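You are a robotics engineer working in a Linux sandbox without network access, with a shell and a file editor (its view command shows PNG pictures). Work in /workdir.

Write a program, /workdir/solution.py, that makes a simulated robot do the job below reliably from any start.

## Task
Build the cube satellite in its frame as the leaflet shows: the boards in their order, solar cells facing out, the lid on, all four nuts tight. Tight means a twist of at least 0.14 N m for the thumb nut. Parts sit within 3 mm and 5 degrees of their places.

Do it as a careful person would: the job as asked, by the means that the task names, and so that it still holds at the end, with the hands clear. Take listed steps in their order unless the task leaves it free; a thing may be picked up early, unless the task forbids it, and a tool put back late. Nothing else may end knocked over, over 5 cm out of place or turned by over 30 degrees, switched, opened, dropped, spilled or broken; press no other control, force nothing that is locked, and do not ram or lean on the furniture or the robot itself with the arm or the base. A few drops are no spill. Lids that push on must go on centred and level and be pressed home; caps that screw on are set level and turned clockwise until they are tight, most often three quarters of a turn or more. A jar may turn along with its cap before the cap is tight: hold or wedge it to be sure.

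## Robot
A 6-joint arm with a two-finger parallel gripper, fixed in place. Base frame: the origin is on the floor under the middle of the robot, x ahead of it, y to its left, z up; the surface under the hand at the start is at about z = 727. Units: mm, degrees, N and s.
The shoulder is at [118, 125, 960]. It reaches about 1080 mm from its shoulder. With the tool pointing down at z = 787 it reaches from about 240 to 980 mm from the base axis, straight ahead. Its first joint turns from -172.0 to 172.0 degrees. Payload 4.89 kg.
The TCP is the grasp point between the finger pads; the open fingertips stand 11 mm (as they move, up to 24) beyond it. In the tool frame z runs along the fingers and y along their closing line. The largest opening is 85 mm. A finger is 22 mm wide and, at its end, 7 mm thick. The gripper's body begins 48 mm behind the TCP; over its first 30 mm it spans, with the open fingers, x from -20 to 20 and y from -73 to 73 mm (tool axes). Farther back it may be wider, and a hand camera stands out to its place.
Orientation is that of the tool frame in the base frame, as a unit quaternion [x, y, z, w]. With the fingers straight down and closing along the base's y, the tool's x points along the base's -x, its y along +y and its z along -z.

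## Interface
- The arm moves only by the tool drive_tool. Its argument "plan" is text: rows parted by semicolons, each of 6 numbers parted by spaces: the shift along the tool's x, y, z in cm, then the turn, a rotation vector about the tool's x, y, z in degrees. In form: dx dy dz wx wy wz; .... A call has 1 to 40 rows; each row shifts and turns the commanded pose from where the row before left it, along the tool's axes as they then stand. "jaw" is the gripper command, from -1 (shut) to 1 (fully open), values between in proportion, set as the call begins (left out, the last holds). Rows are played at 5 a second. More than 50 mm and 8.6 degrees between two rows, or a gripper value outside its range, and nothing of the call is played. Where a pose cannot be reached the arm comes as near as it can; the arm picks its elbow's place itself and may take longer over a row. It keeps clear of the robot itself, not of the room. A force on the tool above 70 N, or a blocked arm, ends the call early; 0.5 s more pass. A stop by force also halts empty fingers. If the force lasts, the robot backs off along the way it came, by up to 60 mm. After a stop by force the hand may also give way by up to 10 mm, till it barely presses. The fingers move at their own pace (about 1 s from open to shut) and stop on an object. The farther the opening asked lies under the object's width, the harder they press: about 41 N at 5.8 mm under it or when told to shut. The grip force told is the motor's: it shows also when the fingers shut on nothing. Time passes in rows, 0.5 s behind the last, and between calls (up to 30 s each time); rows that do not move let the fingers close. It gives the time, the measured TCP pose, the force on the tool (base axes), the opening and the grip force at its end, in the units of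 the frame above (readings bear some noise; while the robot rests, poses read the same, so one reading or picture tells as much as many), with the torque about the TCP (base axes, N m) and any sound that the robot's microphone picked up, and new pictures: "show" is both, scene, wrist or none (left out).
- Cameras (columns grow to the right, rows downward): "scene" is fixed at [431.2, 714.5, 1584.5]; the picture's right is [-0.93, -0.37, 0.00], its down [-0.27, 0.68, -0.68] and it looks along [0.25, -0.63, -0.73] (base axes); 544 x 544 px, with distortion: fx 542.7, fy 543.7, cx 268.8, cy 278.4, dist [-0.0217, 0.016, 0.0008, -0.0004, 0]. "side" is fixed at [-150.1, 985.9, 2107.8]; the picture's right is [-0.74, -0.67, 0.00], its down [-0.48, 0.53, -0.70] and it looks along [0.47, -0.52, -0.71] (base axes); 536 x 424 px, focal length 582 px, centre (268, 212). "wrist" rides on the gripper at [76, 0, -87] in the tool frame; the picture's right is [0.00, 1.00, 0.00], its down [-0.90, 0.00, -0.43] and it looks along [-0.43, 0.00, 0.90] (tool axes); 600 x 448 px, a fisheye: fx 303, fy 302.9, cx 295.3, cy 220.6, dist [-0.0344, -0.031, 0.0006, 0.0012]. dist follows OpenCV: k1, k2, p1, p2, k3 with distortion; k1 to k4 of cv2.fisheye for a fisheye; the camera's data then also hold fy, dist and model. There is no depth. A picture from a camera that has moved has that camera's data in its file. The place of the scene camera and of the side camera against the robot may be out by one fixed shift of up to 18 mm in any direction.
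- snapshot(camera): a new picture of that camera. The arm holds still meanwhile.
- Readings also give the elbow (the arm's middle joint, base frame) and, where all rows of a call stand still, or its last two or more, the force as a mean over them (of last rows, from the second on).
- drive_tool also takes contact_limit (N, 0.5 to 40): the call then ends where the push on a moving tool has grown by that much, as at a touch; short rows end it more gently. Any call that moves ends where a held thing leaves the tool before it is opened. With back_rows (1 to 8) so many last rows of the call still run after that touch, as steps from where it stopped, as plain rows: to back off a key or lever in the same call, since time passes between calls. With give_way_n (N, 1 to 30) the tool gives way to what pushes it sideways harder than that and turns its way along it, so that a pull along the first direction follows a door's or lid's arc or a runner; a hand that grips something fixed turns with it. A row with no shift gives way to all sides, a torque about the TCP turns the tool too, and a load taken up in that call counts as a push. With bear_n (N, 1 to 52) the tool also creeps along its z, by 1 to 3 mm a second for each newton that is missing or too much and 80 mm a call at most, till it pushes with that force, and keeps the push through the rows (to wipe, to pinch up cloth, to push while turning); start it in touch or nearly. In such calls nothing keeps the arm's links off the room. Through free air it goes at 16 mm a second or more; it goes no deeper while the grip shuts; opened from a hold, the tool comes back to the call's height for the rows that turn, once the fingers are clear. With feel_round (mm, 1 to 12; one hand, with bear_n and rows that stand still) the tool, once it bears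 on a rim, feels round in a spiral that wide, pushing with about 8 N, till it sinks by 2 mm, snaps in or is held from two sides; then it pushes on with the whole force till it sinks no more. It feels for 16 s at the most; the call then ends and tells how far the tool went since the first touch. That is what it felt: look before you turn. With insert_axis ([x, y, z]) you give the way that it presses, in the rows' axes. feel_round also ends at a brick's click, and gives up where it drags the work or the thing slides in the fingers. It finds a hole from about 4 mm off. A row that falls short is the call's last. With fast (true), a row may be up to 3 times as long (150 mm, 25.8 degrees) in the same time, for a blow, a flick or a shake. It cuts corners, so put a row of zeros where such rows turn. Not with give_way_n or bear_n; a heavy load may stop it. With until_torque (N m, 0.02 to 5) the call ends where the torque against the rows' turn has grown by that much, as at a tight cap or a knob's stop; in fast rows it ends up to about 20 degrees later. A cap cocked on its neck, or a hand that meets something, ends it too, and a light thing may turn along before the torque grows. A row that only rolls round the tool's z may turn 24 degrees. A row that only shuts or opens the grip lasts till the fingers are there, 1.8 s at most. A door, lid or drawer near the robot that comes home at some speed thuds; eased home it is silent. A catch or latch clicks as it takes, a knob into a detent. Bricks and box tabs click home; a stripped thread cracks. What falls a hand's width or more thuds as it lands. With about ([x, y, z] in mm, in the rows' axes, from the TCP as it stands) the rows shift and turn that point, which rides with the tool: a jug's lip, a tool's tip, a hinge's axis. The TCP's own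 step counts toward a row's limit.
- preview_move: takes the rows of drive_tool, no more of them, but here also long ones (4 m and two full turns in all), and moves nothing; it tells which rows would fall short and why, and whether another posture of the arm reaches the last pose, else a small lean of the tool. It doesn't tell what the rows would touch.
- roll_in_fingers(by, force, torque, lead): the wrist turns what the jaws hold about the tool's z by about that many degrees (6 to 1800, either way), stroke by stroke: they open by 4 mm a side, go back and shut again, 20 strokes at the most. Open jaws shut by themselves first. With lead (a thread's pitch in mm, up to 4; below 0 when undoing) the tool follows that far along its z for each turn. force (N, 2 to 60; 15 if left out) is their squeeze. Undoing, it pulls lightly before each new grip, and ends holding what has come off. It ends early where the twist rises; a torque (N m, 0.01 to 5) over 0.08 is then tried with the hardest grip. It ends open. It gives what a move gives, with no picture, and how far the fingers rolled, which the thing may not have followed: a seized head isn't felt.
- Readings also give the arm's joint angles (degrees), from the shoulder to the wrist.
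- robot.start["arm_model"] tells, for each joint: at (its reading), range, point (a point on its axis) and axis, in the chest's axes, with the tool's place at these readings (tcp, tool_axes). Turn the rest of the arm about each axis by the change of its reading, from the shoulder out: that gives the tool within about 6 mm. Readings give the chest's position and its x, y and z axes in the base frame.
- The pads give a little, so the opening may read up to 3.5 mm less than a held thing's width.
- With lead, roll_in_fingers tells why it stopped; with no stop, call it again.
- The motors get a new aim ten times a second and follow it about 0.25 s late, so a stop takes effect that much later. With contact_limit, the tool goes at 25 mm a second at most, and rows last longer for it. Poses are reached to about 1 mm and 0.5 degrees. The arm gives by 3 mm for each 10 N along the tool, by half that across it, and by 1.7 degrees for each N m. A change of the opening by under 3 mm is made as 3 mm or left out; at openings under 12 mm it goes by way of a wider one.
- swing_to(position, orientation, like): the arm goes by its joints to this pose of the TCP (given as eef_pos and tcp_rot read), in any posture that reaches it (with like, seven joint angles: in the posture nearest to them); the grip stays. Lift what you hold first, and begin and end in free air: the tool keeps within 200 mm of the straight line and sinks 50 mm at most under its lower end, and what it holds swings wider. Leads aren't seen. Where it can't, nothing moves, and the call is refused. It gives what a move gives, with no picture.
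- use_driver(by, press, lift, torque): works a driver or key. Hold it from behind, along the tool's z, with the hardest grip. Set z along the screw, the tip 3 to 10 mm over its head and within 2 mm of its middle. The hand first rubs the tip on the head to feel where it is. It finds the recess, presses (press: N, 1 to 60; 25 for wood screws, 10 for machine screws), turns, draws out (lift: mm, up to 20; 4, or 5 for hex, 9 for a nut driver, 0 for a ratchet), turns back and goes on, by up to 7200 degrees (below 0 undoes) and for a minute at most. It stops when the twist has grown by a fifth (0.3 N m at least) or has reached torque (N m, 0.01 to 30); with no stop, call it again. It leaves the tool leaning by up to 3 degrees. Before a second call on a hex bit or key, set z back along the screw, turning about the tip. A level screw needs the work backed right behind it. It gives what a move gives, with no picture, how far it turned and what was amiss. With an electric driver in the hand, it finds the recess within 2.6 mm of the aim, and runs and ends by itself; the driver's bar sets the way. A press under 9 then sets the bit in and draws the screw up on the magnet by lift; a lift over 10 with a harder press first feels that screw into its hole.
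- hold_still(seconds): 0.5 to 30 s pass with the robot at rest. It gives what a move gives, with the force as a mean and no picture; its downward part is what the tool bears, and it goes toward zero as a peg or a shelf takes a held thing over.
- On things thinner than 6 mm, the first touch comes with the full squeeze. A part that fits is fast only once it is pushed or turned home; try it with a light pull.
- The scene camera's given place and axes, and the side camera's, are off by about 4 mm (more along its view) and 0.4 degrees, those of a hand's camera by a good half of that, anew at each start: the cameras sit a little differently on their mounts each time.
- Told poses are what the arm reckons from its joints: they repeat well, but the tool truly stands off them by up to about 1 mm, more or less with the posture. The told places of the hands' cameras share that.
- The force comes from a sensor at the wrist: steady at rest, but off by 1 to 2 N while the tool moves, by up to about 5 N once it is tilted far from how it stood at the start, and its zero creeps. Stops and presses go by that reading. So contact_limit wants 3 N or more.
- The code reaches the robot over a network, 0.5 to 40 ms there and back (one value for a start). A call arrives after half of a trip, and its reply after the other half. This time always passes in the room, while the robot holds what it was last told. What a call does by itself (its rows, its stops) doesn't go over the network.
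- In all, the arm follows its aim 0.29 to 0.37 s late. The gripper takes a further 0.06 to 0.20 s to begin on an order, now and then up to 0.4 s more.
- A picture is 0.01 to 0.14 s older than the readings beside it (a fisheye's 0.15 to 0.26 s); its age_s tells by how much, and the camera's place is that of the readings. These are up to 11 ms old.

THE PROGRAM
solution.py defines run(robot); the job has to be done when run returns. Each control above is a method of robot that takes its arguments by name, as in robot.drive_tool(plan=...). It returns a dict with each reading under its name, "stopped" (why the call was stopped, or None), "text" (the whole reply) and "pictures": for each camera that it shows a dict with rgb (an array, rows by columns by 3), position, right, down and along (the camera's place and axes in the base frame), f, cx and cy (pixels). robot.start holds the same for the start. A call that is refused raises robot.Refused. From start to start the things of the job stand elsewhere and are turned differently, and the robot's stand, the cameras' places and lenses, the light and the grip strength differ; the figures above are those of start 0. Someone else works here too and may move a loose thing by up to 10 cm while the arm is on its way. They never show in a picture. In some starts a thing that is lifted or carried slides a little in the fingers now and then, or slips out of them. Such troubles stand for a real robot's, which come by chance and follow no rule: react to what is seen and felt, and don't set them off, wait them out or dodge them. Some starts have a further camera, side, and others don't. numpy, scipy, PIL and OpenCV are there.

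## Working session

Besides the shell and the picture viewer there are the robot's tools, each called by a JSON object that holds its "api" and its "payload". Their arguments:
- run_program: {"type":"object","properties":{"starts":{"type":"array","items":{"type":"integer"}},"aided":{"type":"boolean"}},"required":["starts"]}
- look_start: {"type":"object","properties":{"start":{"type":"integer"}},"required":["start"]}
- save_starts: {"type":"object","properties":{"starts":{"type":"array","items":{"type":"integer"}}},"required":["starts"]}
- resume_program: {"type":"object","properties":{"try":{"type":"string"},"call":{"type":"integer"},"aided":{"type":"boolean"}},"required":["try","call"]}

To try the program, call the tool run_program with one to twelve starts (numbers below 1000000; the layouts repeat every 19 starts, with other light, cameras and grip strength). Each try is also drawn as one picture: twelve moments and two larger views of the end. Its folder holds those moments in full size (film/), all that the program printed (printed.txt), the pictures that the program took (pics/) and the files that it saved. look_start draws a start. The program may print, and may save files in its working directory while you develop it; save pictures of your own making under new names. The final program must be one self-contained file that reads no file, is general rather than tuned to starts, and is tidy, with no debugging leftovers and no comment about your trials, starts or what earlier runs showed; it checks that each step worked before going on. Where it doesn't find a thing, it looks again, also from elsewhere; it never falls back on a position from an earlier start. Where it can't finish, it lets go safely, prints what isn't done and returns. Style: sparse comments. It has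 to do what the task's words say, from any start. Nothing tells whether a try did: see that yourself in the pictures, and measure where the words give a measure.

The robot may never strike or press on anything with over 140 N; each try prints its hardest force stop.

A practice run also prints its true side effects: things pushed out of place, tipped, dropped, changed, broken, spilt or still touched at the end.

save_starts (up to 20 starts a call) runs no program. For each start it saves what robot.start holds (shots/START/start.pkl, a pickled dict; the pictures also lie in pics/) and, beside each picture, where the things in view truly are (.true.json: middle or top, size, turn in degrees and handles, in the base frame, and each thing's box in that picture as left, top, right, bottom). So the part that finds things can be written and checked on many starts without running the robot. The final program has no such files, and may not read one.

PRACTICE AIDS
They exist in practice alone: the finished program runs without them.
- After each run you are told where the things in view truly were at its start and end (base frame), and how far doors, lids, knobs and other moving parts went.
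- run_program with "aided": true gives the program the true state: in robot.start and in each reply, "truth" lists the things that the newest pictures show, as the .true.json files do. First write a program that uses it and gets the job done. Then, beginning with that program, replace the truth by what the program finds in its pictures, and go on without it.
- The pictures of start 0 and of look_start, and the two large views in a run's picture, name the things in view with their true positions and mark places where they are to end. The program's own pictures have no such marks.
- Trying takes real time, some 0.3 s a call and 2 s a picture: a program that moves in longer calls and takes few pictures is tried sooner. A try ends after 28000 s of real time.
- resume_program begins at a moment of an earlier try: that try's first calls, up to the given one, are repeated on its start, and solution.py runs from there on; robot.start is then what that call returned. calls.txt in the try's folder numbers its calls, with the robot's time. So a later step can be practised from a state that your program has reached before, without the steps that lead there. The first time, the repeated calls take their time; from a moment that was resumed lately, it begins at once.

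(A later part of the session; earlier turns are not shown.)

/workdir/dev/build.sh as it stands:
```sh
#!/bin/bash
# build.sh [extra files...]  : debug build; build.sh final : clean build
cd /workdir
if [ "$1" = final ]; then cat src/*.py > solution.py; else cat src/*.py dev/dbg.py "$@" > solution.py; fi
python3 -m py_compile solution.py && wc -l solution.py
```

```bash
cd /workdir && python3 dev/ev.py 033_start21 'Trouble' 0 5 75 | cut -c1-190
```

```text
FOUND solar panel [ -79.9 -320.8   49.4] 90 0
GRIP None [ 0.  0. 88.] 180
255 pick>lower [734.5 -351.1 819.8] a [0.1 0.2 -0.1] F [0.1 -0.2 0.3] w 24.4 g 0.3 
257 pick>grip [734.5 -351.3 819.9] a [-0.1 0.1 -0.1] F [0.1 -0.6 0.4] w 2.7 g 16.9 
261 enter>carry>travel [793.2 -74.7 955.6] a [0. 0.1 -0.2] F [0.1 -0.5 -0.6] w 0.0 g 16.0 @ 13: the held thing left the tool
Trouble: a part slipped out of the fingers.
262 recover>let_go>grip [793.2 -74.8 955.6] a [0. 0.1 -0.2] F [-0.2 -0.4 -0.5] w 23.9 g 0.1 
264 recover>let_go [793.3 -74.7 1000.5] a [0. 0.1 -0.1] F [-0.1 -0.1 -0.2] w 23.9 g 0.1 
STRAYS solar panel [(0.77, -37, -64, 54), (0.49, 217, -132, 39), (0.45, 158, 144, 50), (0.53, 148, 22, 48), (0.47, 142, 99, 75), (0.4, 133, 60, 141), (0.4, 129, -23, 158) 034_search_round
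EXAMINE solar panel 0.5 [-37. -58.  49.] 75 038_examine_round
FOUND solar panel [-38.3 -59.6  48.3] 107 12
GRIP None [-36.   0.  88.] 159
325 pick>lower [740.9 -84.1 817.3] a [-13.8 -15.8 14.3] F [0.4 -0.1 -0.8] w 23.5 g 0.1 
326 pick>grip [741.7 -88.3 819.] a [-13.8 -15.9 13.4] F [1.1 -5.3 0.2] w 4.0 g 18.3 
329 enter>carry>travel [743.2 -79.8 936.] a [-12.9 -15.7 13.7] F [0.5 -0.5 -1.3] w 0.0 g 17.9 @ 1: the held thing left the tool
Trouble: a part slipped out of the fingers.
330 recover>let_go>grip [743.2 -79.8 936.] a [-12.9 -15.7 13.7] F [0.6 -0.5 -1.4] w 23.9 g 0.2 
331 recover>let_go [730.6 -70. 978.1] a [-12.9 -15.7 13.7] F [0.1 -0.4 -1.3] w 23.9 g 0.0 
STRAYS solar panel [(0.84, -149, -76, 1), (0.43, -80, -354, 55), (0.46, 134, 167, 63), (0.52, 143, 126, 84), (0.5, 149, 23, 48), (0.47, 116, 55, 129), (0.35, 167, -130, 4 044_search_round
EXAMINE solar panel 0.85 [-149.  -75.    1.] 0 048_examine_round
FOUND solar panel [-148.8  -75.4    2.6] 180 75
394 drag>plan_drag>feel_edge>lower [455.6 -229.8 740.4] a [-0.1 0.1 0.] F [0. 0. 0.3] w 0.0 g 17.3 
396 drag>plan_drag>feel_edge>lower [469.4 -230.3 740.4] a [-0.1 0.1 0.] F [-1.2 -0.2 0.3] w 0.0 g 16.9 @ 6: touch
EDGE -334.7383173403225 [-1.2 -0.2  0.3]
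397 drag>plan_drag>feel_edge [460.6 -229.3 740.6] a [-0.1 -0. 0.] F [0.4 -0.1 0.] w 0.0 g 17.3 
DRAG [[-149.0, -75.0, 0.0], [-320.0, -210.0, 0.0]] 24 0 158 60
404 drag>lower [666.6 -106.4 748.8] a [0.1 -0. -22.7] F [-0.4 -0.5 1.2] w 60.5 g 0.1 @ 5: touch
406 drag [665.8 -139.9 748.6] a [0.1 -0. -22.3] F [0. 1.6 5.3] w 60.9 g 0.9 
408 drag [661.9 -169.4 748.7] a [0.1 -0. -22.1] F [0.1 0.9 3.1] w 60.5 g 0.9 
410 drag [635. -199.3 748.8] a [0.1 -0. -22.6] F [1.3 0.6 2.9] w 60.5 g 0.1 
413 drag [605.6 -223.8 748.8] a [0.1 -0.1 -22.6] F [1.8 0.6 4.5] w 60.9 g 0.7 
415 drag [576. -230.2 748.7] a [-0.1 0.1 -22.5] F [1.9 0.8 4.8] w 60.9 g 1.5 
416 drag [545.2 -230.1 748.9] a [-0.2 0.2 -22.6] F [2.1 -0.5 5.3] w 60.9 g 1.3 
418 drag [515.1 -230.6 748.7] a [-0. -0.1 -22.1] F [1.3 0.3 3.2] w 60.5 g 0.2 
420 drag [495.7 -239.2 748.7] a [-0. -0.2 -22.6] F [1.5 0. 3.6] w 60.9 g 0.8 
422 drag [494.9 -238.9 787.2] a [-0. -0.1 -22.6] F [-0.4 -0.6 -0.4] w 60.5 g 0.1 
EXAMINE solar panel 0.81 [-320. -207.    2.] 0 052_examine_round
FOUND solar panel [-319.3 -206.8    2.5] 180 75
GRIP None [-17.   0.  90.] 90
461 pick>lower [447. -242. 729.] a [45.5 -77.7 -239.4] F [1.7 0. 1.2] w 23.9 g 0.0 
462 pick>grip [447. -242. 728.9] a [45.5 -77.7 -239.4] F [1.9 0. 1.1] w 2.7 g 17.4 
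478 enter>lower [797.8 15.8 921.2] a [0. -45.2 -0.2] F [2. -0.4 0.8] w 2.7 g 17.1 @ 11: touch
495 enter [796.5 14.1 912.5] a [2.8 -46.7 3.4] F [-0.4 -0.3 6.8] w 2.7 g 17.3 
ENTER solar panel [ 1.2 -0.5 79.8] 3.4 -10.2
501 enter>lower [798.7 15.6 917.4] a [0.1 -45.3 0.] F [1.6 -0.6 0.] w 2.7 g 17.4 
ENTER solar panel [ 1.  -0.1 84.2] 0.1 -5.8
502 enter>engaged [798.4 20.2 917.] a [0. -45.3 0.] F [2.1 -0.6 -0.7] w 2.7 g 17.3 
503 enter>engaged [798.5 10.2 918.2] a [0.1 -45.3 0.] F [2. -0.1 -0.8] w 2.7 g 18.0 
504 enter>engaged [798.7 15.5 917.8] a [0.1 -45.3 -0.] F [2.2 -0.6 -0.7] w 2.7 g 16.9 
PUSH [-0.6  0.  -0.5]
510 enter>lower [797.7 16. 917.7] a [-0.1 -44.9 0.1] F [2.3 -0.5 -0.5] w 2.7 g 16.8 
ENTER solar panel [-0.6 -0.1 84.4] 0.1 -5.6
511 enter>engaged [798.2 20.7 917.3] a [-0.1 -44.9 0.1] F [1.8 -0.5 -0.8] w 2.7 g 17.1 
512 enter>engaged [797.8 11.3 916.9] a [-0.1 -44.9 0.1] F [1.9 -0.2 -0.9] w 2.7 g 17.0 
514 enter>engaged [797.9 15.5 917.] a [-0.1 -44.9 0.1] F [1.8 -0.5 -0.7] w 2.7 g 17.2 
PUSH [-0.3  0.  -0.3]
Trouble: the solar panel doesn't go in.
523 recover>let_go>put_down>lower [605.1 68.6 786.6] a [48.1 -28. -30.3] F [2.5 0.1 3.5] w 3.1 g 17.2 @ 10: touch
524 recover>let_go>put_down>release>grip [605. 68.5 786.4] a [47.4 -27.6 -30.2] F [2.5 0.1 2.3] w 18.9 g 0.3 
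526 recover>let_go>put_down [586.2 37.1 812.3] a [47.5 -27.8 -30.3] F [2.7 0.3 2.] w 18.9 g 0.1 
EXAMINE solar panel 0.6 [-208.  127.    3.] 0 056_examine_round
FOUND solar panel [-208.   127.5    1.8] 0 -4
DRAG [[-208.0, 128.0, 0.0], [-320.0, 120.0, 0.0]] 12 -10 176 60
556 drag>lower [607.3 97.4 749.] a [0.1 0.1 -3.8] F [0. 0.3 1.5] w 60.1 g 0.4 @ 5: touch
558 drag [575.9 100.3 748.8] a [-0. -0.3 -7.] F [0.6 0.1 2.5] w 60.5 g 0.3 
560 drag [545.6 100. 748.7] a [-0. -0.1 -9.5] F [1.8 -0.1 5.3] w 60.5 g 1.1 
562 drag [515.6 100.5 748.8] a [-0.1 0.1 -13.3] F [1.3 0.3 3.1] w 60.5 g 0.6 
564 drag [495.8 90.4 748.8] a [0. -0. -13.7] F [1.3 0.7 3.1] w 60.5 g 0.6 
565 drag [494.8 90.2 787.2] a [0. 0.1 -13.7] F [-0.2 0.3 -0.2] w 60.1 g 0.1 
EXAMINE solar panel 0.65 [-320.  119.    1.] 3 060_examine_round
FOUND solar panel [-318.6  120.     1.9] 0 -14
GRIP None [-36.   0.  97.] 90
606 pick>lower [449.5 48.1 728.4] a [79.2 -42.8 -28.5] F [1.4 0.2 2.8] w 24.4 g 0.0 
607 pick>grip [449.5 48. 728.4] a [79.2 -42.8 -28.5] F [1.6 0.1 2.9] w 3.1 g 16.7 
617 enter>lower [778.9 15.4 923.3] a [0. -15.1 0.2] F [0.7 0.5 0.] w 3.1 g 17.1 
ENTER solar panel [-0.2 -0.4 84.4] 0.3 -5.6
618 enter>engaged [778.7 19.8 923.5] a [-0.2 -15.2 0.2] F [0.8 -2.1 -0.8] w 3.1 g 18.0 
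619 enter>engaged [778.9 11.4 923.7] a [0.5 -15.2 0.1] F [0.8 2.8 -0.3] w 3.6 g 17.3 
620 enter>engaged [778.9 15.7 923.5] a [0. -15.2 0.2] F [0.7 0. -0.6] w 3.1 g 16.9 
PUSH [-2.   2.9  0.1]
624 slide_down>lower [778.8 15.7 865.5] a [0. -15.2 0.2] F [0.6 0.6 -0.3] w 3.1 g 17.4 
```

View /workdir/runs/033_start21/film.png

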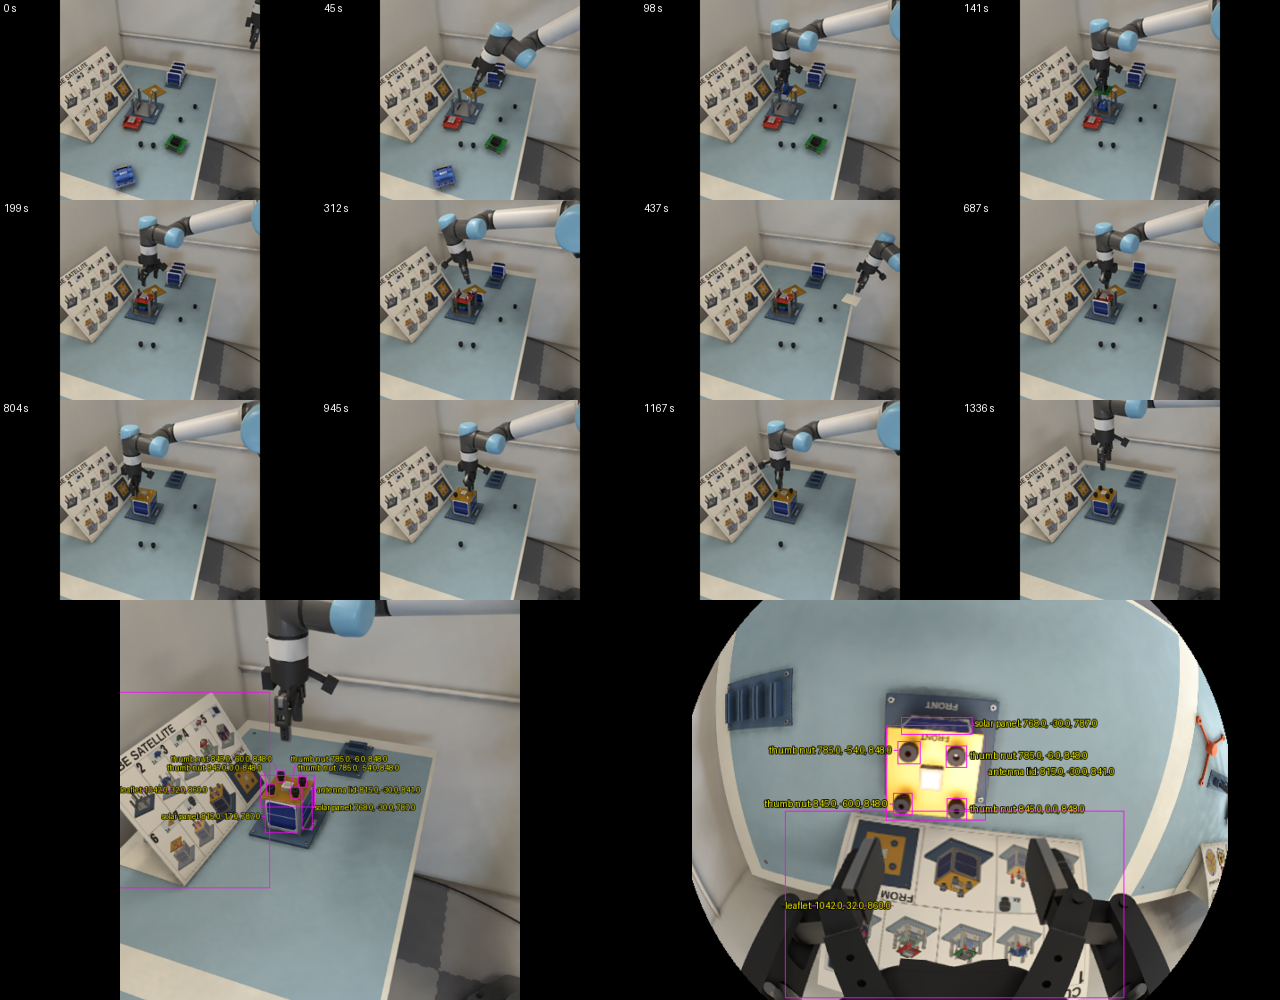

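```bash
cd /workdir && python3 dev/ev.py 033_start24 'Trouble' 0 5 36 | cut -c1-170; echo; python3 dev/ev.py 033_start30 'Trouble' 0 6 14 | cut -c1-170
```

```text
FOUND solar panel [ -80.2 -416.7   49.6] 90 0
GRIP None [ 0.  0. 78.] 180
363 pick>lower [685.6 -446.8 810.6] a [0.1 -0.3 -0.2] F [0.8 0.2 -0.1] w 24.0 g 0.0 
364 pick>grip [685.7 -445.5 810.2] a [0.3 0.2 -0.1] F [0.1 1.5 0.1] w 2.9 g 22.2 
369 enter>carry>travel [706.4 -189.2 920.4] a [-0.3 -0. 55.5] F [-0.2 -0.5 -0.1] w 0.0 g 20.5 @ 12: the held thing left the tool
Trouble: a part slipped out of the fingers.
370 recover>let_go>grip [706.5 -189.2 920.5] a [-0.3 -0. 55.5] F [-0.1 -0.6 -0.4] w 24.0 g 0.0 
372 recover>let_go [706.3 -188.9 965.6] a [-0.3 -0. 55.5] F [0. -0.1 -0.6] w 24.0 g 0.1 
STRAYS solar panel [(0.63, -118, -232, 14), (0.46, 172, -126, 50), (0.46, 133, 38, 46), (0.31, 34, -18, 121), (0.14, 23, -191, 34), (0.16, -81, -402, 58), (0.3, -302, 154
EXAMINE solar panel 0.63 [-119. -231.   16.] 20 042_examine_round
FOUND solar panel [-118.9 -230.1   15.9] 19 0
440 drag>plan_drag>feel_edge>lower [405.2 -230.5 741.4] a [-0.2 0.2 -0.1] F [0.4 0. -0.1] w 0.0 g 22.3 
442 drag>plan_drag>feel_edge>lower [419.4 -230.5 741.1] a [-0.2 0.3 -0.1] F [-1. -0.3 -0.7] w 0.0 g 21.9 @ 6: touch
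EDGE -335.5060879727966 [-1.  -0.3 -0.7]
442 drag>plan_drag>feel_edge [411.5 -230.2 741.] a [-0.2 0.1 -0.1] F [0.5 -0.2 -0.8] w 0.0 g 22.2 
DRAG [[-119.0, -230.0, 0.0], [-170.0, -190.0, -0.0]] 7 0 99 60
451 drag>lower [646.7 -260.6 767.2] a [-0.1 -0.2 -80.9] F [0.2 0.3 0.4] w 60.5 g 0.0 @ 8: touch
453 drag [626.1 -230.5 755.9] a [0.1 0.3 -80.9] F [0.5 -0.5 -0.2] w 60.5 g 0.1 
455 drag [626.1 -230.5 796.] a [0.2 0.3 -80.9] F [-0.1 0.1 -0.8] w 60.5 g 0.1 
EXAMINE solar panel 0.71 [-122. -223.    8.] 9 046_examine_round
FOUND solar panel [-121.7 -223.8    7.5] 8 2
DRAG [[-122.0, -224.0, 0.0], [-180.0, -190.0, -0.0]] 7 0 99 60
500 drag>lower [644.3 -254. 755.9] a [-0.2 -0. -80.6] F [0. -0.3 0.4] w 60.5 g 0.4 @ 7: touch
503 drag [615.9 -223.7 749.1] a [0.2 0. -80.7] F [0. -0.8 0.2] w 60.5 g 0.1 
504 drag [616.2 -223.5 789.6] a [0.2 0. -80.6] F [0. 0.1 -0.7] w 60.5 g 0.0 
EXAMINE solar panel 0.76 [-139. -205.    3.] 2 050_examine_round
FOUND solar panel [-139.4 -204.8    2.3] 0 2
DRAG [[-139.0, -205.0, 0.0], [-321.0, -180.0, 0.0]] 19 0 145 60
549 drag>lower [627. -235.2 749.2] a [0.1 -0.1 -35.1] F [-0.1 0.1 0.4] w 60.5 g 0.3 @ 5: touch
551 drag [596.3 -219.7 748.9] a [-0.2 0.1 -35.] F [1.4 -0.8 3.] w 60.8 g 0.8 
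553 drag [566.3 -220.4 748.8] a [-0.2 -0.3 -35.5] F [2.4 -0.2 4.6] w 60.8 g 0.8 
555 drag [536.1 -220.3 748.9] a [0.1 0.3 -35.] F [2.1 1. 4.4] w 60.8 g 1.1 
557 drag [506.6 -221.1 748.8] a [0. 0.1 -35.] F [1.8 -0.4 3.5] w 60.8 g 1.1 
558 drag [475.8 -219.7 748.5] a [0. -0. -35.] F [1.8 -0.2 5.4] w 60.8 g 0.9 
560 drag [445.2 -209.9 749.] a [-0.2 -0.2 -35.6] F [1. -0.5 2.6] w 60.8 g 1.0 
562 drag [445.3 -210.1 787.5] a [-0. -0.1 -35.6] F [0.1 -0.1 -0.2] w 60.5 g 0.2 
EXAMINE solar panel 0.68 [-320. -180.    3.] 2 054_examine_round
FOUND solar panel [-319.9 -179.9    2. ] 0 -179
GRIP None [-42.   0.  85.] 90
603 pick>lower [404.8 -251.1 728.9] a [79. -42.9 -28.2] F [-3.5 -3.2 0.7] w 23.7 g 0.0 
604 pick>grip [404.8 -251.1 728.8] a [79. -42.9 -28.2] F [-3.6 -3.1 0.6] w 2.9 g 22.0 
614 enter>lower [719.8 -72.4 911.7] a [30.2 0.2 90.3] F [-1.4 -0.4 -0.8] w 2.9 g 21.8 

GAP computer board -0.5
154 press_home [863.9 -29.2 844.2] a [0. -0. -0.2] F [-0.1 0.2 0.] w 11.9 g 0.0 
FOUND radio board [-209.3  114.6   23. ] 0 -163
GRIP None [ 0.  0. 50.] 180
170 pick>lower [654.3 85.3 776.5] a [0. -0.1 -162.3] F [-0.2 0. 0.5] w 58.1 g 0.0 
172 pick>grip [654.3 85.3 776.5] a [0. -0.1 -162.5] F [-0. -0.1 0.3] w 0.0 g 34.7 
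Trouble: the radio board isn't gripped right.
173 recover>let_go>grip [654.3 85.3 776.5] a [0. -0.1 -162.5] F [-0. -0.1 0.3] w 24.1 g 0.1 
175 recover>let_go [653.8 85.1 821.2] a [0. -0.2 -162.5] F [0. 0.1 0.] w 24.1 g 0.1 
STRAYS radio board [(0.71, -142, 167, 26), (0.71, -142, 167, 25)] 029_search_round
EXAMINE radio board 0.7 [-142.  167.   24.] 3 033_examine_round
FOUND radio board [-141.5  167.3   23. ] 0 -160
GRIP None [ 0.  0. 50.] 180
220 pick>lower [722.7 137.1 774.8] a [0.1 -0.1 -160.5] F [0. 0.2 0.4] w 58.5 g 0.2 
222 pick>grip [722.6 137.2 774.9] a [0.1 -0.1 -160.1] F [0.2 0.3 0.5] w 40.1 g 41.5 
234 enter>lower [865. -29.4 892.] a [0.1 0. 0.1] F [-0.1 0.4 -0.5] w 40.1 g 41.0 
ENTER radio board [ 0.6  0.2 53.1] 0.3 -5.9
235 enter>engaged [864.4 -28.6 892.] a [-0.3 0.1 -0.1] F [-1.1 -4.2 -0.3] w 40.1 g 41.7 
237 enter>engaged [864.6 -30.7 891.8] a [0.5 0.1 -0.] F [-1. 3. -0.2] w 40.1 g 41.7 
238 enter>engaged [865.3 -29.5 891.5] a [0.1 0. 0.1] F [-0.3 0.1 -0.5] w 40.1 g 41.8 
PUSH [-4.7  2.5 -0.4]
```

```bash
cd /workdir && cat > dev/mode.py <<'E'
SEED, ROWS = 1, (2, 16)
MODE = lambda rng: [0, 1, 2]
E
dev/build.sh dev/drops.py dev/mode.py
```

```text
1868 solution.py
```

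{"api": "run_program", "payload": {"starts": [0,2,5,8,11,13,15,17], "aided": true}}

```text
start 0: the program ran to its end; ended at 386 s after 218 calls; force stops 0; side effects: none; picture: runs/034_start0/film.png
truly, at the start (base frame, mm): battery board middle [793.0, 205.0, 749.0], turned 92.0 degrees; computer board middle [755.0, 470.0, 747.0], turned -34.0 degrees; radio board middle [597.0, 307.0, 746.0], turned -148.0 degrees; solar panel middle [735.0, -205.0, 776.0], turned -180.0 degrees; solar panel middle [735.0, -251.0, 776.0], turned -180.0 degrees; solar panel middle [735.0, -299.0, 776.0], turned 180.0 degrees; solar panel middle [735.0, -345.0, 776.0], turned -180.0 degrees; antenna lid middle [610.0, -39.0, 735.0], turned -123.0 degrees; thumb nut middle [739.0, 305.0, 738.0], turned 60.0 degrees; thumb nut middle [630.0, 96.0, 738.0], turned 106.0 degrees; thumb nut middle [636.0, 210.0, 738.0], turned -179.0 degrees; thumb nut middle [784.0, -90.0, 738.0], turned -90.0 degrees
truly, at the end (base frame, mm): battery board middle [815.0, 70.0, 765.0], turned -90.0 degrees; computer board middle [815.0, 70.0, 787.0], turned -90.0 degrees; radio board middle [815.0, 70.0, 810.0], turned -90.0 degrees; solar panel middle [735.0, -205.0, 776.0], turned -180.0 degrees; solar panel middle [735.0, -251.0, 776.0], turned -180.0 degrees; solar panel middle [735.0, -299.0, 776.0], turned 180.0 degrees; solar panel middle [735.0, -345.0, 776.0], turned -180.0 degrees; antenna lid middle [610.0, -39.0, 735.0], turned -123.0 degrees; thumb nut middle [739.0, 305.0, 738.0], turned 60.0 degrees; thumb nut middle [630.0, 96.0, 738.0], turned 106.0 degrees; thumb nut middle [636.0, 210.0, 738.0], turned -179.0 degrees; thumb nut middle [784.0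, -90.0, 738.0], turned -90.0 degrees; leaflet middle [1008.0, 77.0, 860.0], turned -87.0 degrees
FELL battery board [([-181.0, 307.0, 24.0], 2)]
Trouble: dropped on purpose.
FELL computer board [([-68.0, 344.0, 21.0], 0)]
Trouble: dropped on purpose.
FELL radio board [([-179.0, 205.0, 20.0], 0)]
Trouble: dropped on purpose.
All done.

start 2: the program ran to its end; ended at 375 s after 208 calls; force stops 0; side effects: none; picture: runs/034_start2/film.png
truly, at the start (base frame, mm): battery board middle [744.0, 362.0, 749.0], turned -143.0 degrees; computer board middle [601.0, 146.0, 747.0], turned -12.0 degrees; radio board middle [835.0, 84.0, 746.0], turned -87.0 degrees; solar panel middle [735.0, -305.0, 776.0], turned -180.0 degrees; solar panel middle [735.0, -351.0, 776.0], turned -180.0 degrees; solar panel middle [735.0, -399.0, 776.0], turned 180.0 degrees; solar panel middle [735.0, -445.0, 776.0], turned -180.0 degrees; antenna lid middle [827.0, -211.0, 735.0], turned 149.0 degrees; thumb nut middle [619.0, -13.0, 738.0], turned 73.0 degrees; thumb nut middle [692.0, 182.0, 738.0], turned -134.0 degrees; thumb nut middle [747.0, 193.0, 738.0], turned 135.0 degrees; thumb nut middle [570.0, -135.0, 738.0], turned 166.0 degrees
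truly, at the end (base frame, mm): battery board middle [815.0, -30.0, 765.0], turned -90.0 degrees; computer board middle [816.0, -30.0, 787.0], turned -90.0 degrees; radio board middle [816.0, -30.0, 810.0], turned -90.0 degrees; solar panel middle [735.0, -305.0, 776.0], turned -180.0 degrees; solar panel middle [735.0, -351.0, 776.0], turned -180.0 degrees; solar panel middle [735.0, -399.0, 776.0], turned 180.0 degrees; solar panel middle [735.0, -445.0, 776.0], turned -180.0 degrees; antenna lid middle [827.0, -211.0, 735.0], turned 149.0 degrees; thumb nut middle [619.0, -13.0, 738.0], turned 73.0 degrees; thumb nut middle [692.0, 182.0, 738.0], turned -134.0 degrees; thumb nut middle [693.0, 234.0, 738.0], turned 132.0 degrees; thumb nut middle [570.0, -135.0, 738.0], turned 166.0 degrees; leaflet middle [1042.0, 32.0, 860.0], turned -93.0 degrees
FELL battery board [([-45.0, 291.0, 23.0], 0)]
Trouble: dropped on purpose.
FELL computer board [([-218.0, 157.0, 21.0], 0)]
Trouble: dropped on purpose.
FELL radio board [([24.0, 126.0, 20.0], 0)]
Trouble: dropped on purpose.
All done.

start 5: the program ran to its end; ended at 427 s after 223 calls; force stops 0; side effects: none; picture: runs/034_start5/film.png
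truly, at the start (base frame, mm): battery board middle [599.0, 84.0, 749.0], turned 44.0 degrees; computer board middle [785.0, 256.0, 747.0], turned 109.0 degrees; radio board middle [775.0, 123.0, 746.0], turned -157.0 degrees; solar panel middle [685.0, -305.0, 776.0], turned 180.0 degrees; solar panel middle [685.0, -351.0, 776.0], turned 180.0 degrees; solar panel middle [685.0, -399.0, 776.0], turned 180.0 degrees; solar panel middle [685.0, -445.0, 776.0], turned 180.0 degrees; antenna lid middle [765.0, -191.0, 735.0], turned 104.0 degrees; thumb nut middle [667.0, -169.0, 738.0], turned -105.0 degrees; thumb nut middle [495.0, 199.0, 738.0], turned 18.0 degrees; thumb nut middle [619.0, -49.0, 738.0], turned -124.0 degrees; thumb nut middle [478.0, -111.0, 738.0], turned -41.0 degrees
truly, at the end (base frame, mm): battery board middle [765.0, -31.0, 765.0], turned -90.0 degrees; computer board middle [765.0, -30.0, 787.0], turned -90.0 degrees; radio board middle [765.0, -31.0, 810.0], turned -90.0 degrees; solar panel middle [685.0, -305.0, 776.0], turned 180.0 degrees; solar panel middle [685.0, -351.0, 776.0], turned 180.0 degrees; solar panel middle [685.0, -399.0, 776.0], turned 180.0 degrees; solar panel middle [685.0, -445.0, 776.0], turned 180.0 degrees; antenna lid middle [765.0, -191.0, 735.0], turned 104.0 degrees; thumb nut middle [667.0, -169.0, 738.0], turned -105.0 degrees; thumb nut middle [495.0, 199.0, 738.0], turned 18.0 degrees; thumb nut middle [619.0, -49.0, 738.0], turned -124.0 degrees; thumb nut middle [478.0, -111.0, 738.0], turned -41.0 degrees; leaflet middle [973.0, 54.0, 860.0], turned -89.0 degrees
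FELL battery board [([-132.0, 100.0, 23.0], 0)]
Trouble: dropped on purpose.
FELL computer board [([8.0, 235.0, 31.0], 20)]
Trouble: dropped on purpose.
FELL radio board [([-21.0, 134.0, 20.0], 0)]
Trouble: dropped on purpose.
All done.

start 8: the program ran to its end; ended at 537 s after 272 calls; force stops 0; side effects: none; picture: runs/034_start8/film.png
truly, at the start (base frame, mm): battery board middle [676.0, 550.0, 749.0], turned 114.0 degrees; computer board middle [603.0, 387.0, 747.0], turned -95.0 degrees; radio board middle [673.0, 271.0, 746.0], turned -89.0 degrees; solar panel middle [685.0, -155.0, 776.0], turned 180.0 degrees; solar panel middle [685.0, -201.0, 776.0], turned 180.0 degrees; solar panel middle [685.0, -249.0, 776.0], turned 180.0 degrees; solar panel middle [685.0, -295.0, 776.0], turned 180.0 degrees; antenna lid middle [543.0, -45.0, 735.0], turned 83.0 degrees; thumb nut middle [584.0, 160.0, 738.0], turned -39.0 degrees; thumb nut middle [851.0, 311.0, 738.0], turned 91.0 degrees; thumb nut middle [635.0, -34.0, 738.0], turned -152.0 degrees; thumb nut middle [626.0, 169.0, 738.0], turned 154.0 degrees
truly, at the end (base frame, mm): battery board middle [765.0, 119.0, 765.0], turned -90.0 degrees; computer board middle [765.0, 120.0, 787.0], turned -90.0 degrees; radio board middle [765.0, 120.0, 810.0], turned -90.0 degrees; solar panel middle [685.0, -155.0, 776.0], turned 180.0 degrees; solar panel middle [685.0, -201.0, 776.0], turned 180.0 degrees; solar panel middle [685.0, -249.0, 776.0], turned 180.0 degrees; solar panel middle [685.0, -295.0, 776.0], turned 180.0 degrees; antenna lid middle [543.0, -45.0, 735.0], turned 83.0 degrees; thumb nut middle [584.0, 160.0, 738.0], turned -39.0 degrees; thumb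 nut middle [851.0, 311.0, 738.0], turned 91.0 degrees; thumb nut middle [635.0, -34.0, 738.0], turned -152.0 degrees; thumb nut middle [626.0, 169.0, 738.0], turned 154.0 degrees; leaflet middle [949.0, 42.0, 860.0], turned -88.0 degrees
FELL battery board [([-143.0, 342.0, 34.0], 24)]
Trouble: dropped on purpose.
FELL computer board [([-95.0, 151.0, 45.0], 0)]
Trouble: dropped on purpose.
FELL radio board [([0.0, -0.0, 84.0], 0)]
Trouble: dropped on purpose.
Stopped: radio board no radio board is to be found

start 11: the program ran to its end; ended at 1914 s after 1090 calls; force stops 0; side effects: cs battery is still touched; picture: runs/034_start11/film.png
truly, at the start (base frame, mm): battery board middle [814.0, 173.0, 749.0], turned -38.0 degrees; computer board middle [865.0, 329.0, 747.0], turned 62.0 degrees; radio board middle [655.0, 85.0, 746.0], turned 108.0 degrees; solar panel middle [785.0, -305.0, 776.0], turned -180.0 degrees; solar panel middle [785.0, -351.0, 776.0], turned -180.0 degrees; solar panel middle [785.0, -399.0, 776.0], turned 180.0 degrees; solar panel middle [785.0, -445.0, 776.0], turned -180.0 degrees; antenna lid middle [806.0, -199.0, 735.0], turned 94.0 degrees; thumb nut middle [742.0, 290.0, 738.0], turned 40.0 degrees; thumb nut middle [694.0, -174.0, 738.0], turned 173.0 degrees; thumb nut middle [572.0, 199.0, 738.0], turned -65.0 degrees; thumb nut middle [691.0, -123.0, 738.0], turned 173.0 degrees
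truly, at the end (base frame, mm): battery board middle [776.0, 147.0, 835.0], turned 97.0 degrees; computer board middle [865.0, 329.0, 747.0], turned 62.0 degrees; radio board middle [659.0, 81.0, 746.0], turned 107.0 degrees; solar panel middle [785.0, -305.0, 776.0], turned -180.0 degrees; solar panel middle [785.0, -351.0, 776.0], turned -180.0 degrees; solar panel middle [785.0, -399.0, 776.0], turned 180.0 degrees; solar panel middle [785.0, -445.0, 776.0], turned -180.0 degrees; antenna lid middle [806.0, -199.0, 735.0], turned 94.0 degrees; thumb nut middle [742.0, 290.0, 738.0], turned 40.0 degrees; thumb nut middle [694.0, -174.0, 738.0], turned 173.0 degrees; thumb nut middle [572.0, 199.0, 738.0], turned -65.0 degrees; thumb nut middle [691.0, -123.0, 738.0], turned 173.0 degrees; leaflet middle [1072.0, 106.0, 860.0], turned -92.0 degrees; secondary mirror spider middle [778.0, 575.0, 741.0], turned -90.0 degrees
FELL battery board [([31.0, 193.0, 23.0], 180)]
Trouble: dropped on purpose.
Trouble: a move was refused (row 1 steps farther than a row can; nothing moved).
Trouble: a part slipped out of the fingers.
Trouble: the fingers don't get to the battery board.
Trouble: a move was refused (row 1 steps farther than a row can; nothing moved).
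Trouble: a move was refused (row 1 steps farther than a row can; nothing moved).
Trouble: a move was refused (row 1 steps farther than a row can; nothing moved).
Trouble: a move was refused (row 1 steps farther than a row can; nothing moved).
Trouble: a move was refused (row 1 steps farther than a row can; nothing moved).
Trouble: a move was refused (row 1 steps farther than a row can; nothing moved).
Stopped: battery board a step went wrong too often

start 13: the program ran to its end; ended at 461 s after 204 calls; force stops 0; side effects: none; picture: runs/034_start13/film.png
truly, at the start (base frame, mm): battery board middle [664.0, 95.0, 749.0], turned -92.0 degrees; computer board middle [663.0, 377.0, 747.0], turned -166.0 degrees; radio board middle [943.0, 336.0, 746.0], turned -65.0 degrees; solar panel middle [735.0, -255.0, 776.0], turned -180.0 degrees; solar panel middle [735.0, -301.0, 776.0], turned -180.0 degrees; solar panel middle [735.0, -349.0, 776.0], turned 180.0 degrees; solar panel middle [735.0, -395.0, 776.0], turned -180.0 degrees; antenna lid middle [609.0, -29.0, 735.0], turned 94.0 degrees; thumb nut middle [545.0, 91.0, 738.0], turned 22.0 degrees; thumb nut middle [746.0, -178.0, 738.0], turned 99.0 degrees; thumb nut middle [728.0, -137.0, 738.0], turned 133.0 degrees; thumb nut middle [720.0, 221.0, 738.0], turned -28.0 degrees
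truly, at the end (base frame, mm): battery board middle [813.0, 40.0, 788.0], turned -28.0 degrees; computer board middle [663.0, 377.0, 747.0], turned -166.0 degrees; radio board middle [943.0, 336.0, 746.0], turned -65.0 degrees; solar panel middle [735.0, -255.0, 776.0], turned -180.0 degrees; solar panel middle [735.0, -301.0, 776.0], turned -180.0 degrees; solar panel middle [735.0, -349.0, 776.0], turned 180.0 degrees; solar panel middle [735.0, -395.0, 776.0], turned -180.0 degrees; antenna lid middle [609.0, -29.0, 735.0], turned 94.0 degrees; thumb nut middle [545.0, 91.0, 738.0], turned 22.0 degrees; thumb nut middle [746.0, -178.0, 738.0], turned 99.0 degrees; thumb nut middle [728.0, -137.0, 738.0], turned 133.0 degrees; thumb nut middle [720.0, 221.0, 738.0], turned -28.0 degrees; leaflet middle [1019.0, -76.0, 860.0], turned -91.0 degrees
FELL battery board [([-2.0, 20.0, 61.0], 85)]
Trouble: dropped on purpose.
Stopped: battery board no battery board is to be found

start 15: the program ran to its end; ended at 427 s after 223 calls; force stops 0; side effects: none; picture: runs/034_start15/film.png
truly, at the start (base frame, mm): battery board middle [761.0, 397.0, 749.0], turned -1.0 degrees; computer board middle [824.0, 244.0, 747.0], turned -99.0 degrees; radio board middle [689.0, 79.0, 746.0], turned -33.0 degrees; solar panel middle [835.0, -205.0, 776.0], turned 180.0 degrees; solar panel middle [835.0, -251.0, 776.0], turned 180.0 degrees; solar panel middle [835.0, -299.0, 776.0], turned 180.0 degrees; solar panel middle [835.0, -345.0, 776.0], turned 180.0 degrees; antenna lid middle [733.0, -73.0, 735.0], turned 105.0 degrees; thumb nut middle [969.0, 207.0, 738.0], turned -121.0 degrees; thumb nut middle [883.0, -89.0, 738.0], turned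 76.0 degrees; thumb nut middle [740.0, 225.0, 738.0], turned 58.0 degrees; thumb nut middle [968.0, 282.0, 738.0], turned -98.0 degrees
truly, at the end (base frame, mm): battery board middle [916.0, 69.0, 765.0], turned -90.0 degrees; computer board middle [915.0, 70.0, 787.0], turned -90.0 degrees; radio board middle [915.0, 69.0, 810.0], turned -90.0 degrees; solar panel middle [835.0, -205.0, 776.0], turned 180.0 degrees; solar panel middle [835.0, -251.0, 776.0], turned 180.0 degrees; solar panel middle [835.0, -299.0, 776.0], turned 180.0 degrees; solar panel middle [835.0, -345.0, 776.0], turned 180.0 degrees; antenna lid middle [733.0, -73.0, 735.0], turned 105.0 degrees; thumb nut middle [969.0, 207.0, 738.0], turned -121.0 degrees; thumb nut middle [883.0, -89.0, 738.0], turned 76.0 degrees; thumb nut middle [740.0, 225.0, 738.0], turned 58.0 degrees; thumb nut middle [968.0, 282.0, 738.0], turned -98.0 degrees; leaflet middle [1144.0, -5.0, 860.0], turned -96.0 degrees
Trouble: the battery board isn't gripped right.
FELL battery board [([-107.0, 361.0, 22.0], 0)]
Trouble: dropped on purpose.
Trouble: a part slipped out of the fingers.
FELL radio board [([-252.0, -27.0, 19.0], 0)]
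Trouble: dropped on purpose.
All done.

start 17: the program ran to its end; ended at 2889 s after 1615 calls; force stops 0; side effects: none; picture: runs/034_start17/film.png
truly, at the start (base frame, mm): battery board middle [904.0, 166.0, 749.0], turned -85.0 degrees; computer board middle [960.0, 314.0, 747.0], turned 139.0 degrees; radio board middle [706.0, 116.0, 746.0], turned 102.0 degrees; solar panel middle [835.0, -305.0, 776.0], turned 180.0 degrees; solar panel middle [835.0, -351.0, 776.0], turned 180.0 degrees; solar panel middle [835.0, -399.0, 776.0], turned 180.0 degrees; solar panel middle [835.0, -445.0, 776.0], turned 180.0 degrees; antenna lid middle [747.0, -173.0, 735.0], turned -94.0 degrees; thumb nut middle [745.0, 288.0, 738.0], turned 21.0 degrees; thumb nut middle [738.0, -275.0, 738.0], turned -51.0 degrees; thumb nut middle [756.0, -410.0, 738.0], turned 109.0 degrees; thumb nut middle [782.0, 44.0, 738.0], turned 120.0 degrees
truly, at the end (base frame, mm): battery board middle [886.0, 266.0, 749.0], turned -126.0 degrees; computer board middle [977.0, 330.0, 747.0], turned 133.0 degrees; radio board middle [706.0, 116.0, 746.0], turned 102.0 degrees; solar panel middle [835.0, -305.0, 776.0], turned 180.0 degrees; solar panel middle [835.0, -351.0, 776.0], turned 180.0 degrees; solar panel middle [835.0, -399.0, 776.0], turned 180.0 degrees; solar panel middle [835.0, -445.0, 776.0], turned 180.0 degrees; antenna lid middle [747.0, -173.0, 735.0], turned -94.0 degrees; thumb nut middle [745.0, 289.0, 738.0], turned 22.0 degrees; thumb nut middle [738.0, -275.0, 738.0], turned -51.0 degrees; thumb nut middle [756.0, -410.0, 738.0], turned 109.0 degrees; thumb nut middle [782.0, 44.0, 738.0], turned 120.0 degrees; leaflet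 middle [1116.0, 3.0, 860.0], turned -81.0 degrees; secondary mirror spider middle [828.0, 575.0, 741.0], turned -90.0 degrees
FELL battery board [([-123.0, 301.0, 23.0], 178)]
Trouble: dropped on purpose.
Trouble: a part slipped out of the fingers.
Trouble: a move was refused (row 1 steps farther than a row can; nothing moved).
Trouble: a part slipped out of the fingers.
Stopped: battery board no battery board is to be found
```

```bash
cd /workdir && python3 dev/ev.py 034_start8 'FELL radio' 0 4 30 | cut -c1-170; echo; python3 dev/ev.py 034_start13 'FELL' 0 3 30 | cut -c1-170; echo;  python3 dev/ev.py 034_start11 'FELL' 0 0 70 | cut -c1-150
```

```text
FOUND radio board [-92.8 151.   23. ] 0 1
GRIP None [ 0.  0. 50.] 180
325 pick>lower [671.9 271.8 776.4] a [-0. 0.1 1.3] F [1. -0.5 0.8] w 58.2 g 0.1 
326 pick>grip [671.9 271.8 776.4] a [0. -0. 1.3] F [1. -0.3 0.7] w 40.0 g 31.8 
FELL radio board [([0.0, -0.0, 84.0], 0)]
Trouble: dropped on purpose.
337 recover>let_go>grip [765.5 120.1 918.4] a [-0.3 -0.2 -0.1] F [0.4 -0. 0.5] w 24.0 g 0.0 
339 recover>let_go [765. 120.6 963.5] a [-0.3 -0.3 -0.1] F [0.3 -0.4 0.3] w 24.0 g 0.0 
STRAYS radio board [(0.69, 0, 0, 88)] 047_search_round
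EXAMINE radio board 0.68 [ 0.  0. 88.] 2 051_examine_round
EXAMINE radio board 0.0 [-115.  144.   35.] 84 055_examine_round
STRAYS radio board [(0.64, 0, 0, 88)] 061_survey
EXAMINE radio board 0.68 [ 0.  0. 89.] 2 065_examine_round
STRAYS radio board [(0.62, 0, 0, 89)] 071_survey
EXAMINE radio board 0.68 [ 0. -0. 89.] 1 075_examine_round
STRAYS radio board [(0.67, 0, 0, 89)] 081_survey
EXAMINE radio board 0.68 [ 0.  0. 88.] 2 085_examine_round
Stopped: radio board no radio board is to be found

GRIP None [ 0.  0. 47.] 180
77 pick>lower [664.3 95.2 773.8] a [0.1 -0.1 -2.4] F [0.1 0. 0.6] w 85.1 g 0.1 
79 pick>grip [664.2 95.3 773.8] a [0. 0.2 -2.4] F [-0. -0.2 0.8] w 65.3 g 42.1 
FELL battery board [([-2.0, 20.0, 61.0], 85)]
Trouble: dropped on purpose.
90 recover>let_go>grip [814.9 20.2 916.3] a [-0.2 -0.2 -0.1] F [0.1 0.1 0.3] w 24.0 g 0.1 
92 recover>let_go [815.2 20.2 961.3] a [-0.2 -0.2 -0.1] F [0.3 0.2 0.] w 24.0 g 0.1 
STRAYS battery board [(0.54, -2, 31, 58), (0.49, -85, -269, 51), (0.22, 142, -122, 89)] 023_search_round
EXAMINE battery board 0.57 [-2. 26. 63.] 99 027_examine_round
EXAMINE battery board 0.39 [ -82. -271.   51.] 90 031_examine_round
EXAMINE battery board 0.01 [-128.   41.   32.] 49 035_examine_round
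EXAMINE battery board 0.53 [-2. 29. 59.] 77 039_examine_round
STRAYS battery board [(0.53, -1, 23, 63), (0.46, -83, -355, 64), (0.44, -80, -375, 81), (0.5, -85, -271, 51), (0.41, -132, -269, 157), (0.27, 123, -133, 81)] 045_survey
EXAMINE battery board 0.54 [-3. 28. 60.] 82 049_examine_round
EXAMINE battery board 0.37 [ -82. -271.   50.] 90 053_examine_round
EXAMINE battery board 0.24 [ -76. -334.   55.] 33 057_examine_round
STRAYS battery board [(0.44, 2, 25, 56), (0.49, -80, -271, 50), (0.24, 117, -131, 64), (0.38, -78, -411, 49), (0.21, -170, -291, 186)] 063_survey
EXAMINE battery board 0.4 [ -83. -271.   51.] 90 067_examine_round
EXAMINE battery board 0.55 [-1. 24. 62.] 97 071_examine_round
EXAMINE battery board 0.29 [ -79. -411.   52.] 90 075_examine_round
STRAYS battery board [(0.5, 3, 24, 63), (0.51, -78, -410, 51), (0.28, 117, -123, 82), (0.36, -79, -270, 51)] 081_survey
EXAMINE battery board 0.28 [ -80. -412.   51.] 90 085_examine_round
EXAMINE battery board 0.55 [-2. 27. 61.] 99 089_examine_round
EXAMINE battery board 0.39 [ -83. -272.   50.] 90 093_examine_round
Stopped: battery board no battery board is to be found

FELL battery board [([31.0, 193.0, 23.0], 180)]
Trouble: dropped on purpose.
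92 recover>let_go>grip [841.9 62.1 912.9] a [0.1 0. 23.1] F [0.1 -0.4 -0.2] w 23.9 g 0.1 
94 recover>let_go [841.8 62.2 958.4] a [0.1 0. 23.1] F [0.6 0. 0.1] w 23.9 g 0.0 
STRAYS battery board [(0.61, 32, 196, 20), (0.21, 141, 117, 81), (0.13, -296, 371, 66)] 023_search_round
EXAMINE battery board 0.61 [ 31. 193.  19.] 3 027_examine_round
FOUND battery board [ 31.2 193.5  20.1] 180 -112
GRIP 72 [ 0.  4. 19.] 130
150 pick>lower [891.8 165.3 750.5] a [-18.6 -46.6 -21.5] F [-0.5 -1.7 -0.6] w 85.1 g 0.0 
152 pick>grip [891.7 165.4 750.6] a [-18.6 -46.6 -21.5] F [-0.8 -1.7 -0.3] w 78.1 g 26.9 
174 put_down>lower [772.8 175.5 770.6] a [-50.4 -29. 119.8] F [1.2 -1.6 -0.4] w 78.1 g 26.1 @ 10: touch
175 put_down>release>grip [772.8 175.5 770.6] a [-50.4 -29. 119.8] F [0.8 -1.6 -0.5] w 85.1 g 0.1 
177 put_down [753. 208.4 794.4] a [-50.4 -29. 119.8] F [0.5 -2.2 -0.7] w 85.1 g 0.0 
EXAMINE battery board 0.44 [-58. 145.  35.] 85 031_examine_round
STRAYS battery board [(0.62, -52, 130, 17), (0.26, 129, 107, 84)] 035_search_round
EXAMINE battery board 0.59 [-51. 131.  20.] 1 039_examine_round
FOUND battery board [-50.8 131.9  20. ] 180 30
GRIP 72 [ 0. -4. 19.] 130
245 pick>lower [811.9 105.3 749.2] a [-43.7 -25. -59.8] F [-0.1 -1.5 -0.1] w 85.1 g 0.0 
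247 pick>grip [811.8 105.3 749.3] a [-43.8 -25.1 -59.8] F [0. -1.4 -0.1] w 78.1 g 26.7 
270 put_down>lower [774.1 174. 770.2] a [-50.4 -28.9 120.] F [0.6 -1.8 -0.3] w 78.1 g 27.0 @ 10: touch
272 put_down>release>grip [774.1 174. 770.3] a [-50.3 -29. 120.] F [0.5 -1.8 -0.6] w 85.1 g 0.1 
273 put_down [759. 198.8 787.7] a [-50.4 -28.9 120.] F [0.3 -1.8 -0.8] w 85.1 g 0.0 out of reach, approached as far as the arm can
EXAMINE battery board 0.48 [-32. 162.  20.] 40 043_examine_round
STRAYS battery board [(0.56, -29, 162, 13), (0.26, 128, 106, 83)] 047_search_round
EXAMINE battery board 0.56 [-32. 159.  16.] 8 051_examine_round
FOUND battery board [-33.7 157.3  20. ] 180 -131
GRIP 72 [ 0.  4. 19.] 130
342 pick>lower [828.6 129.5 749.7] a [-33.3 -37.3 -40.9] F [0. -1.7 -0.5] w 85.1 g 0.0 
344 pick>grip [828.5 129.6 749.7] a [-33.3 -37.3 -40.9] F [-0.2 -1.8 -0.6] w 78.1 g 27.0 
368 put_down>lower [774.1 174.2 769.5] a [-50.1 -29. 120.1] F [0.4 -2.1 -0.3] w 78.1 g 27.0 @ 9: touch
369 put_down>release>grip [774.2 174.2 769.5] a [-50.1 -29. 120.1] F [0.3 -2.1 -0.3] w 85.1 g 0.1 
371 put_down [754.4 207.2 793.] a [-50.2 -29.1 120.1] F [0.2 -2. -0.6] w 85.1 g 0.1 
EXAMINE battery board 0.32 [-57. 150.  30.] 59 055_examine_round
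STRAYS battery board [(0.62, -58, 114, 16), (0.26, 129, 107, 83)] 059_search_round
EXAMINE battery board 0.64 [-57. 115.  19.] 3 063_examine_round
FOUND battery board [-57.  116.1  20. ] 180 13
GRIP 65 [-0. -6. 20.] 120
448 pick>lower [807. 92.6 750.3] a [-58.8 -12.9 103.1] F [0.7 -1.4 -0.8] w 85.1 g 0.0 
450 pick>grip [807.1 92.6 750.4] a [-58.7 -13.3 103.4] F [0.6 -1.5 -1.] w 78.1 g 26.3 
Trouble: a move was refused (row 1 steps farther than a row can; nothing moved).
473 recover>let_go>put_down>lower [769.4 170.5 772.8] a [-0.1 -55. -0.1] F [-0.7 -2.5 0.5] w 78.1 g 27.4 @ 9: touch
475 recover>let_go>put_down>release>grip [769.4 170.5 772.9] a [-0.1 -55. -0.1] F [-0.9 -2.5 -0.3] w 85.1 g 0.1 
476 recover>let_go>put_down [732.6 170.3 798.2] a [-0.1 -55. -0.1] F [-0.6 -2.7 -0.8] w 85.1 g 0.1 
EXAMINE battery board 0.45 [-34. 222.  33.] 68 067_examine_round
STRAYS battery board [(0.66, -21, 220, 16), (0.26, 124, 116, 78)] 071_search_round
EXAMINE battery board 0.63 [-21. 220.  19.] 3 075_examine_round
FOUND battery board [-20.7 219.9  20.2] 180 -82
GRIP 72 [ 0.  4. 19.] 130
553 pick>lower [839.4 189.4 750.6] a [7. -49.2 7.8] F [-0.5 -2.3 -0.3] w 85.1 g 0.0 
555 pick>grip [839.7 189.5 750.7] a [6.9 -49.3 8.1] F [-1.3 -2.4 -0.] w 78.1 g 25.9 
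576 put_down>lower [775.9 196.1 770.9] a [-58.1 -0.1 90.] F [0.7 -1.1 -0.2] w 78.1 g 26.1 @ 9: touch
577 put_down>release>grip [775.9 196.2 770.9] a [-58.1 -0.1 90.] F [0.6 -1.2 -0.5] w 85.1 g 0.2 
578 put_down [775.6 233.5 794.9] a [-58.1 -0.1 90.] F [0.5 -1.5 -1.4] w 85.1 g 0.1 
EXAMINE battery board 0.39 [-94. 169.  35.] 85 079_examine_round
STRAYS battery board [(0.65, -91, 143, 17), (0.26, 129, 108, 85)] 083_search_round
EXAMINE battery board 0.64 [-91. 143.  19.] 2 087_examine_round
FOUND battery board [-90.7 143.7  20.1] 180 -3
GRIP 65 [-0. -6. 20.] 120
656 pick>lower [775. 119.8 750.4] a [-60.1 3.6 86.9] F [0.6 -0.8 -0.9] w 85.1 g 0.0 
658 pick>grip [775. 119.8 750.5] a [-60.1 3.7 86.9] F [0.5 -0.8 -0.8] w 78.1 g 26.7 
678 put_down>lower [769.8 170.2 772.5] a [-0.2 -55. -0.] F [-0.9 -2.7 0.5] w 78.1 g 26.6 @ 9: touch
679 put_down>release>grip [769.7 170.2 772.5] a [-0.2 -55. -0.] F [-1. -2.6 0.1] w 85.1 g 0.2 
681 put_down [733.3 170.3 798.] a [-0.2 -55. -0.] F [-0.4 -2.1 -0.8] w 85.1 g 0.0 
EXAMINE battery board 0.46 [-38. 228.  33.] 68 091_examine_round
STRAYS battery board [(0.66, -26, 227, 16), (0.25, 124, 116, 78)] 095_search_round
EXAMINE battery board 0.63 [-27. 228.  16.] 7 099_examine_round
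FOUND battery board [-25.3 227.   20.3] 180 -79
GRIP 72 [ 0.  4. 19.] 130
757 pick>lower [835.4 196.2 750.4] a [9.6 -48.7 11.4] F [-0.8 -2.9 -0.3] w 85.1 g 0.2 
759 pick>grip [835.3 196.2 750.5] a [9.5 -48.7 11.4] F [-0.8 -2.9 -0.3] w 78.1 g 26.5 
```

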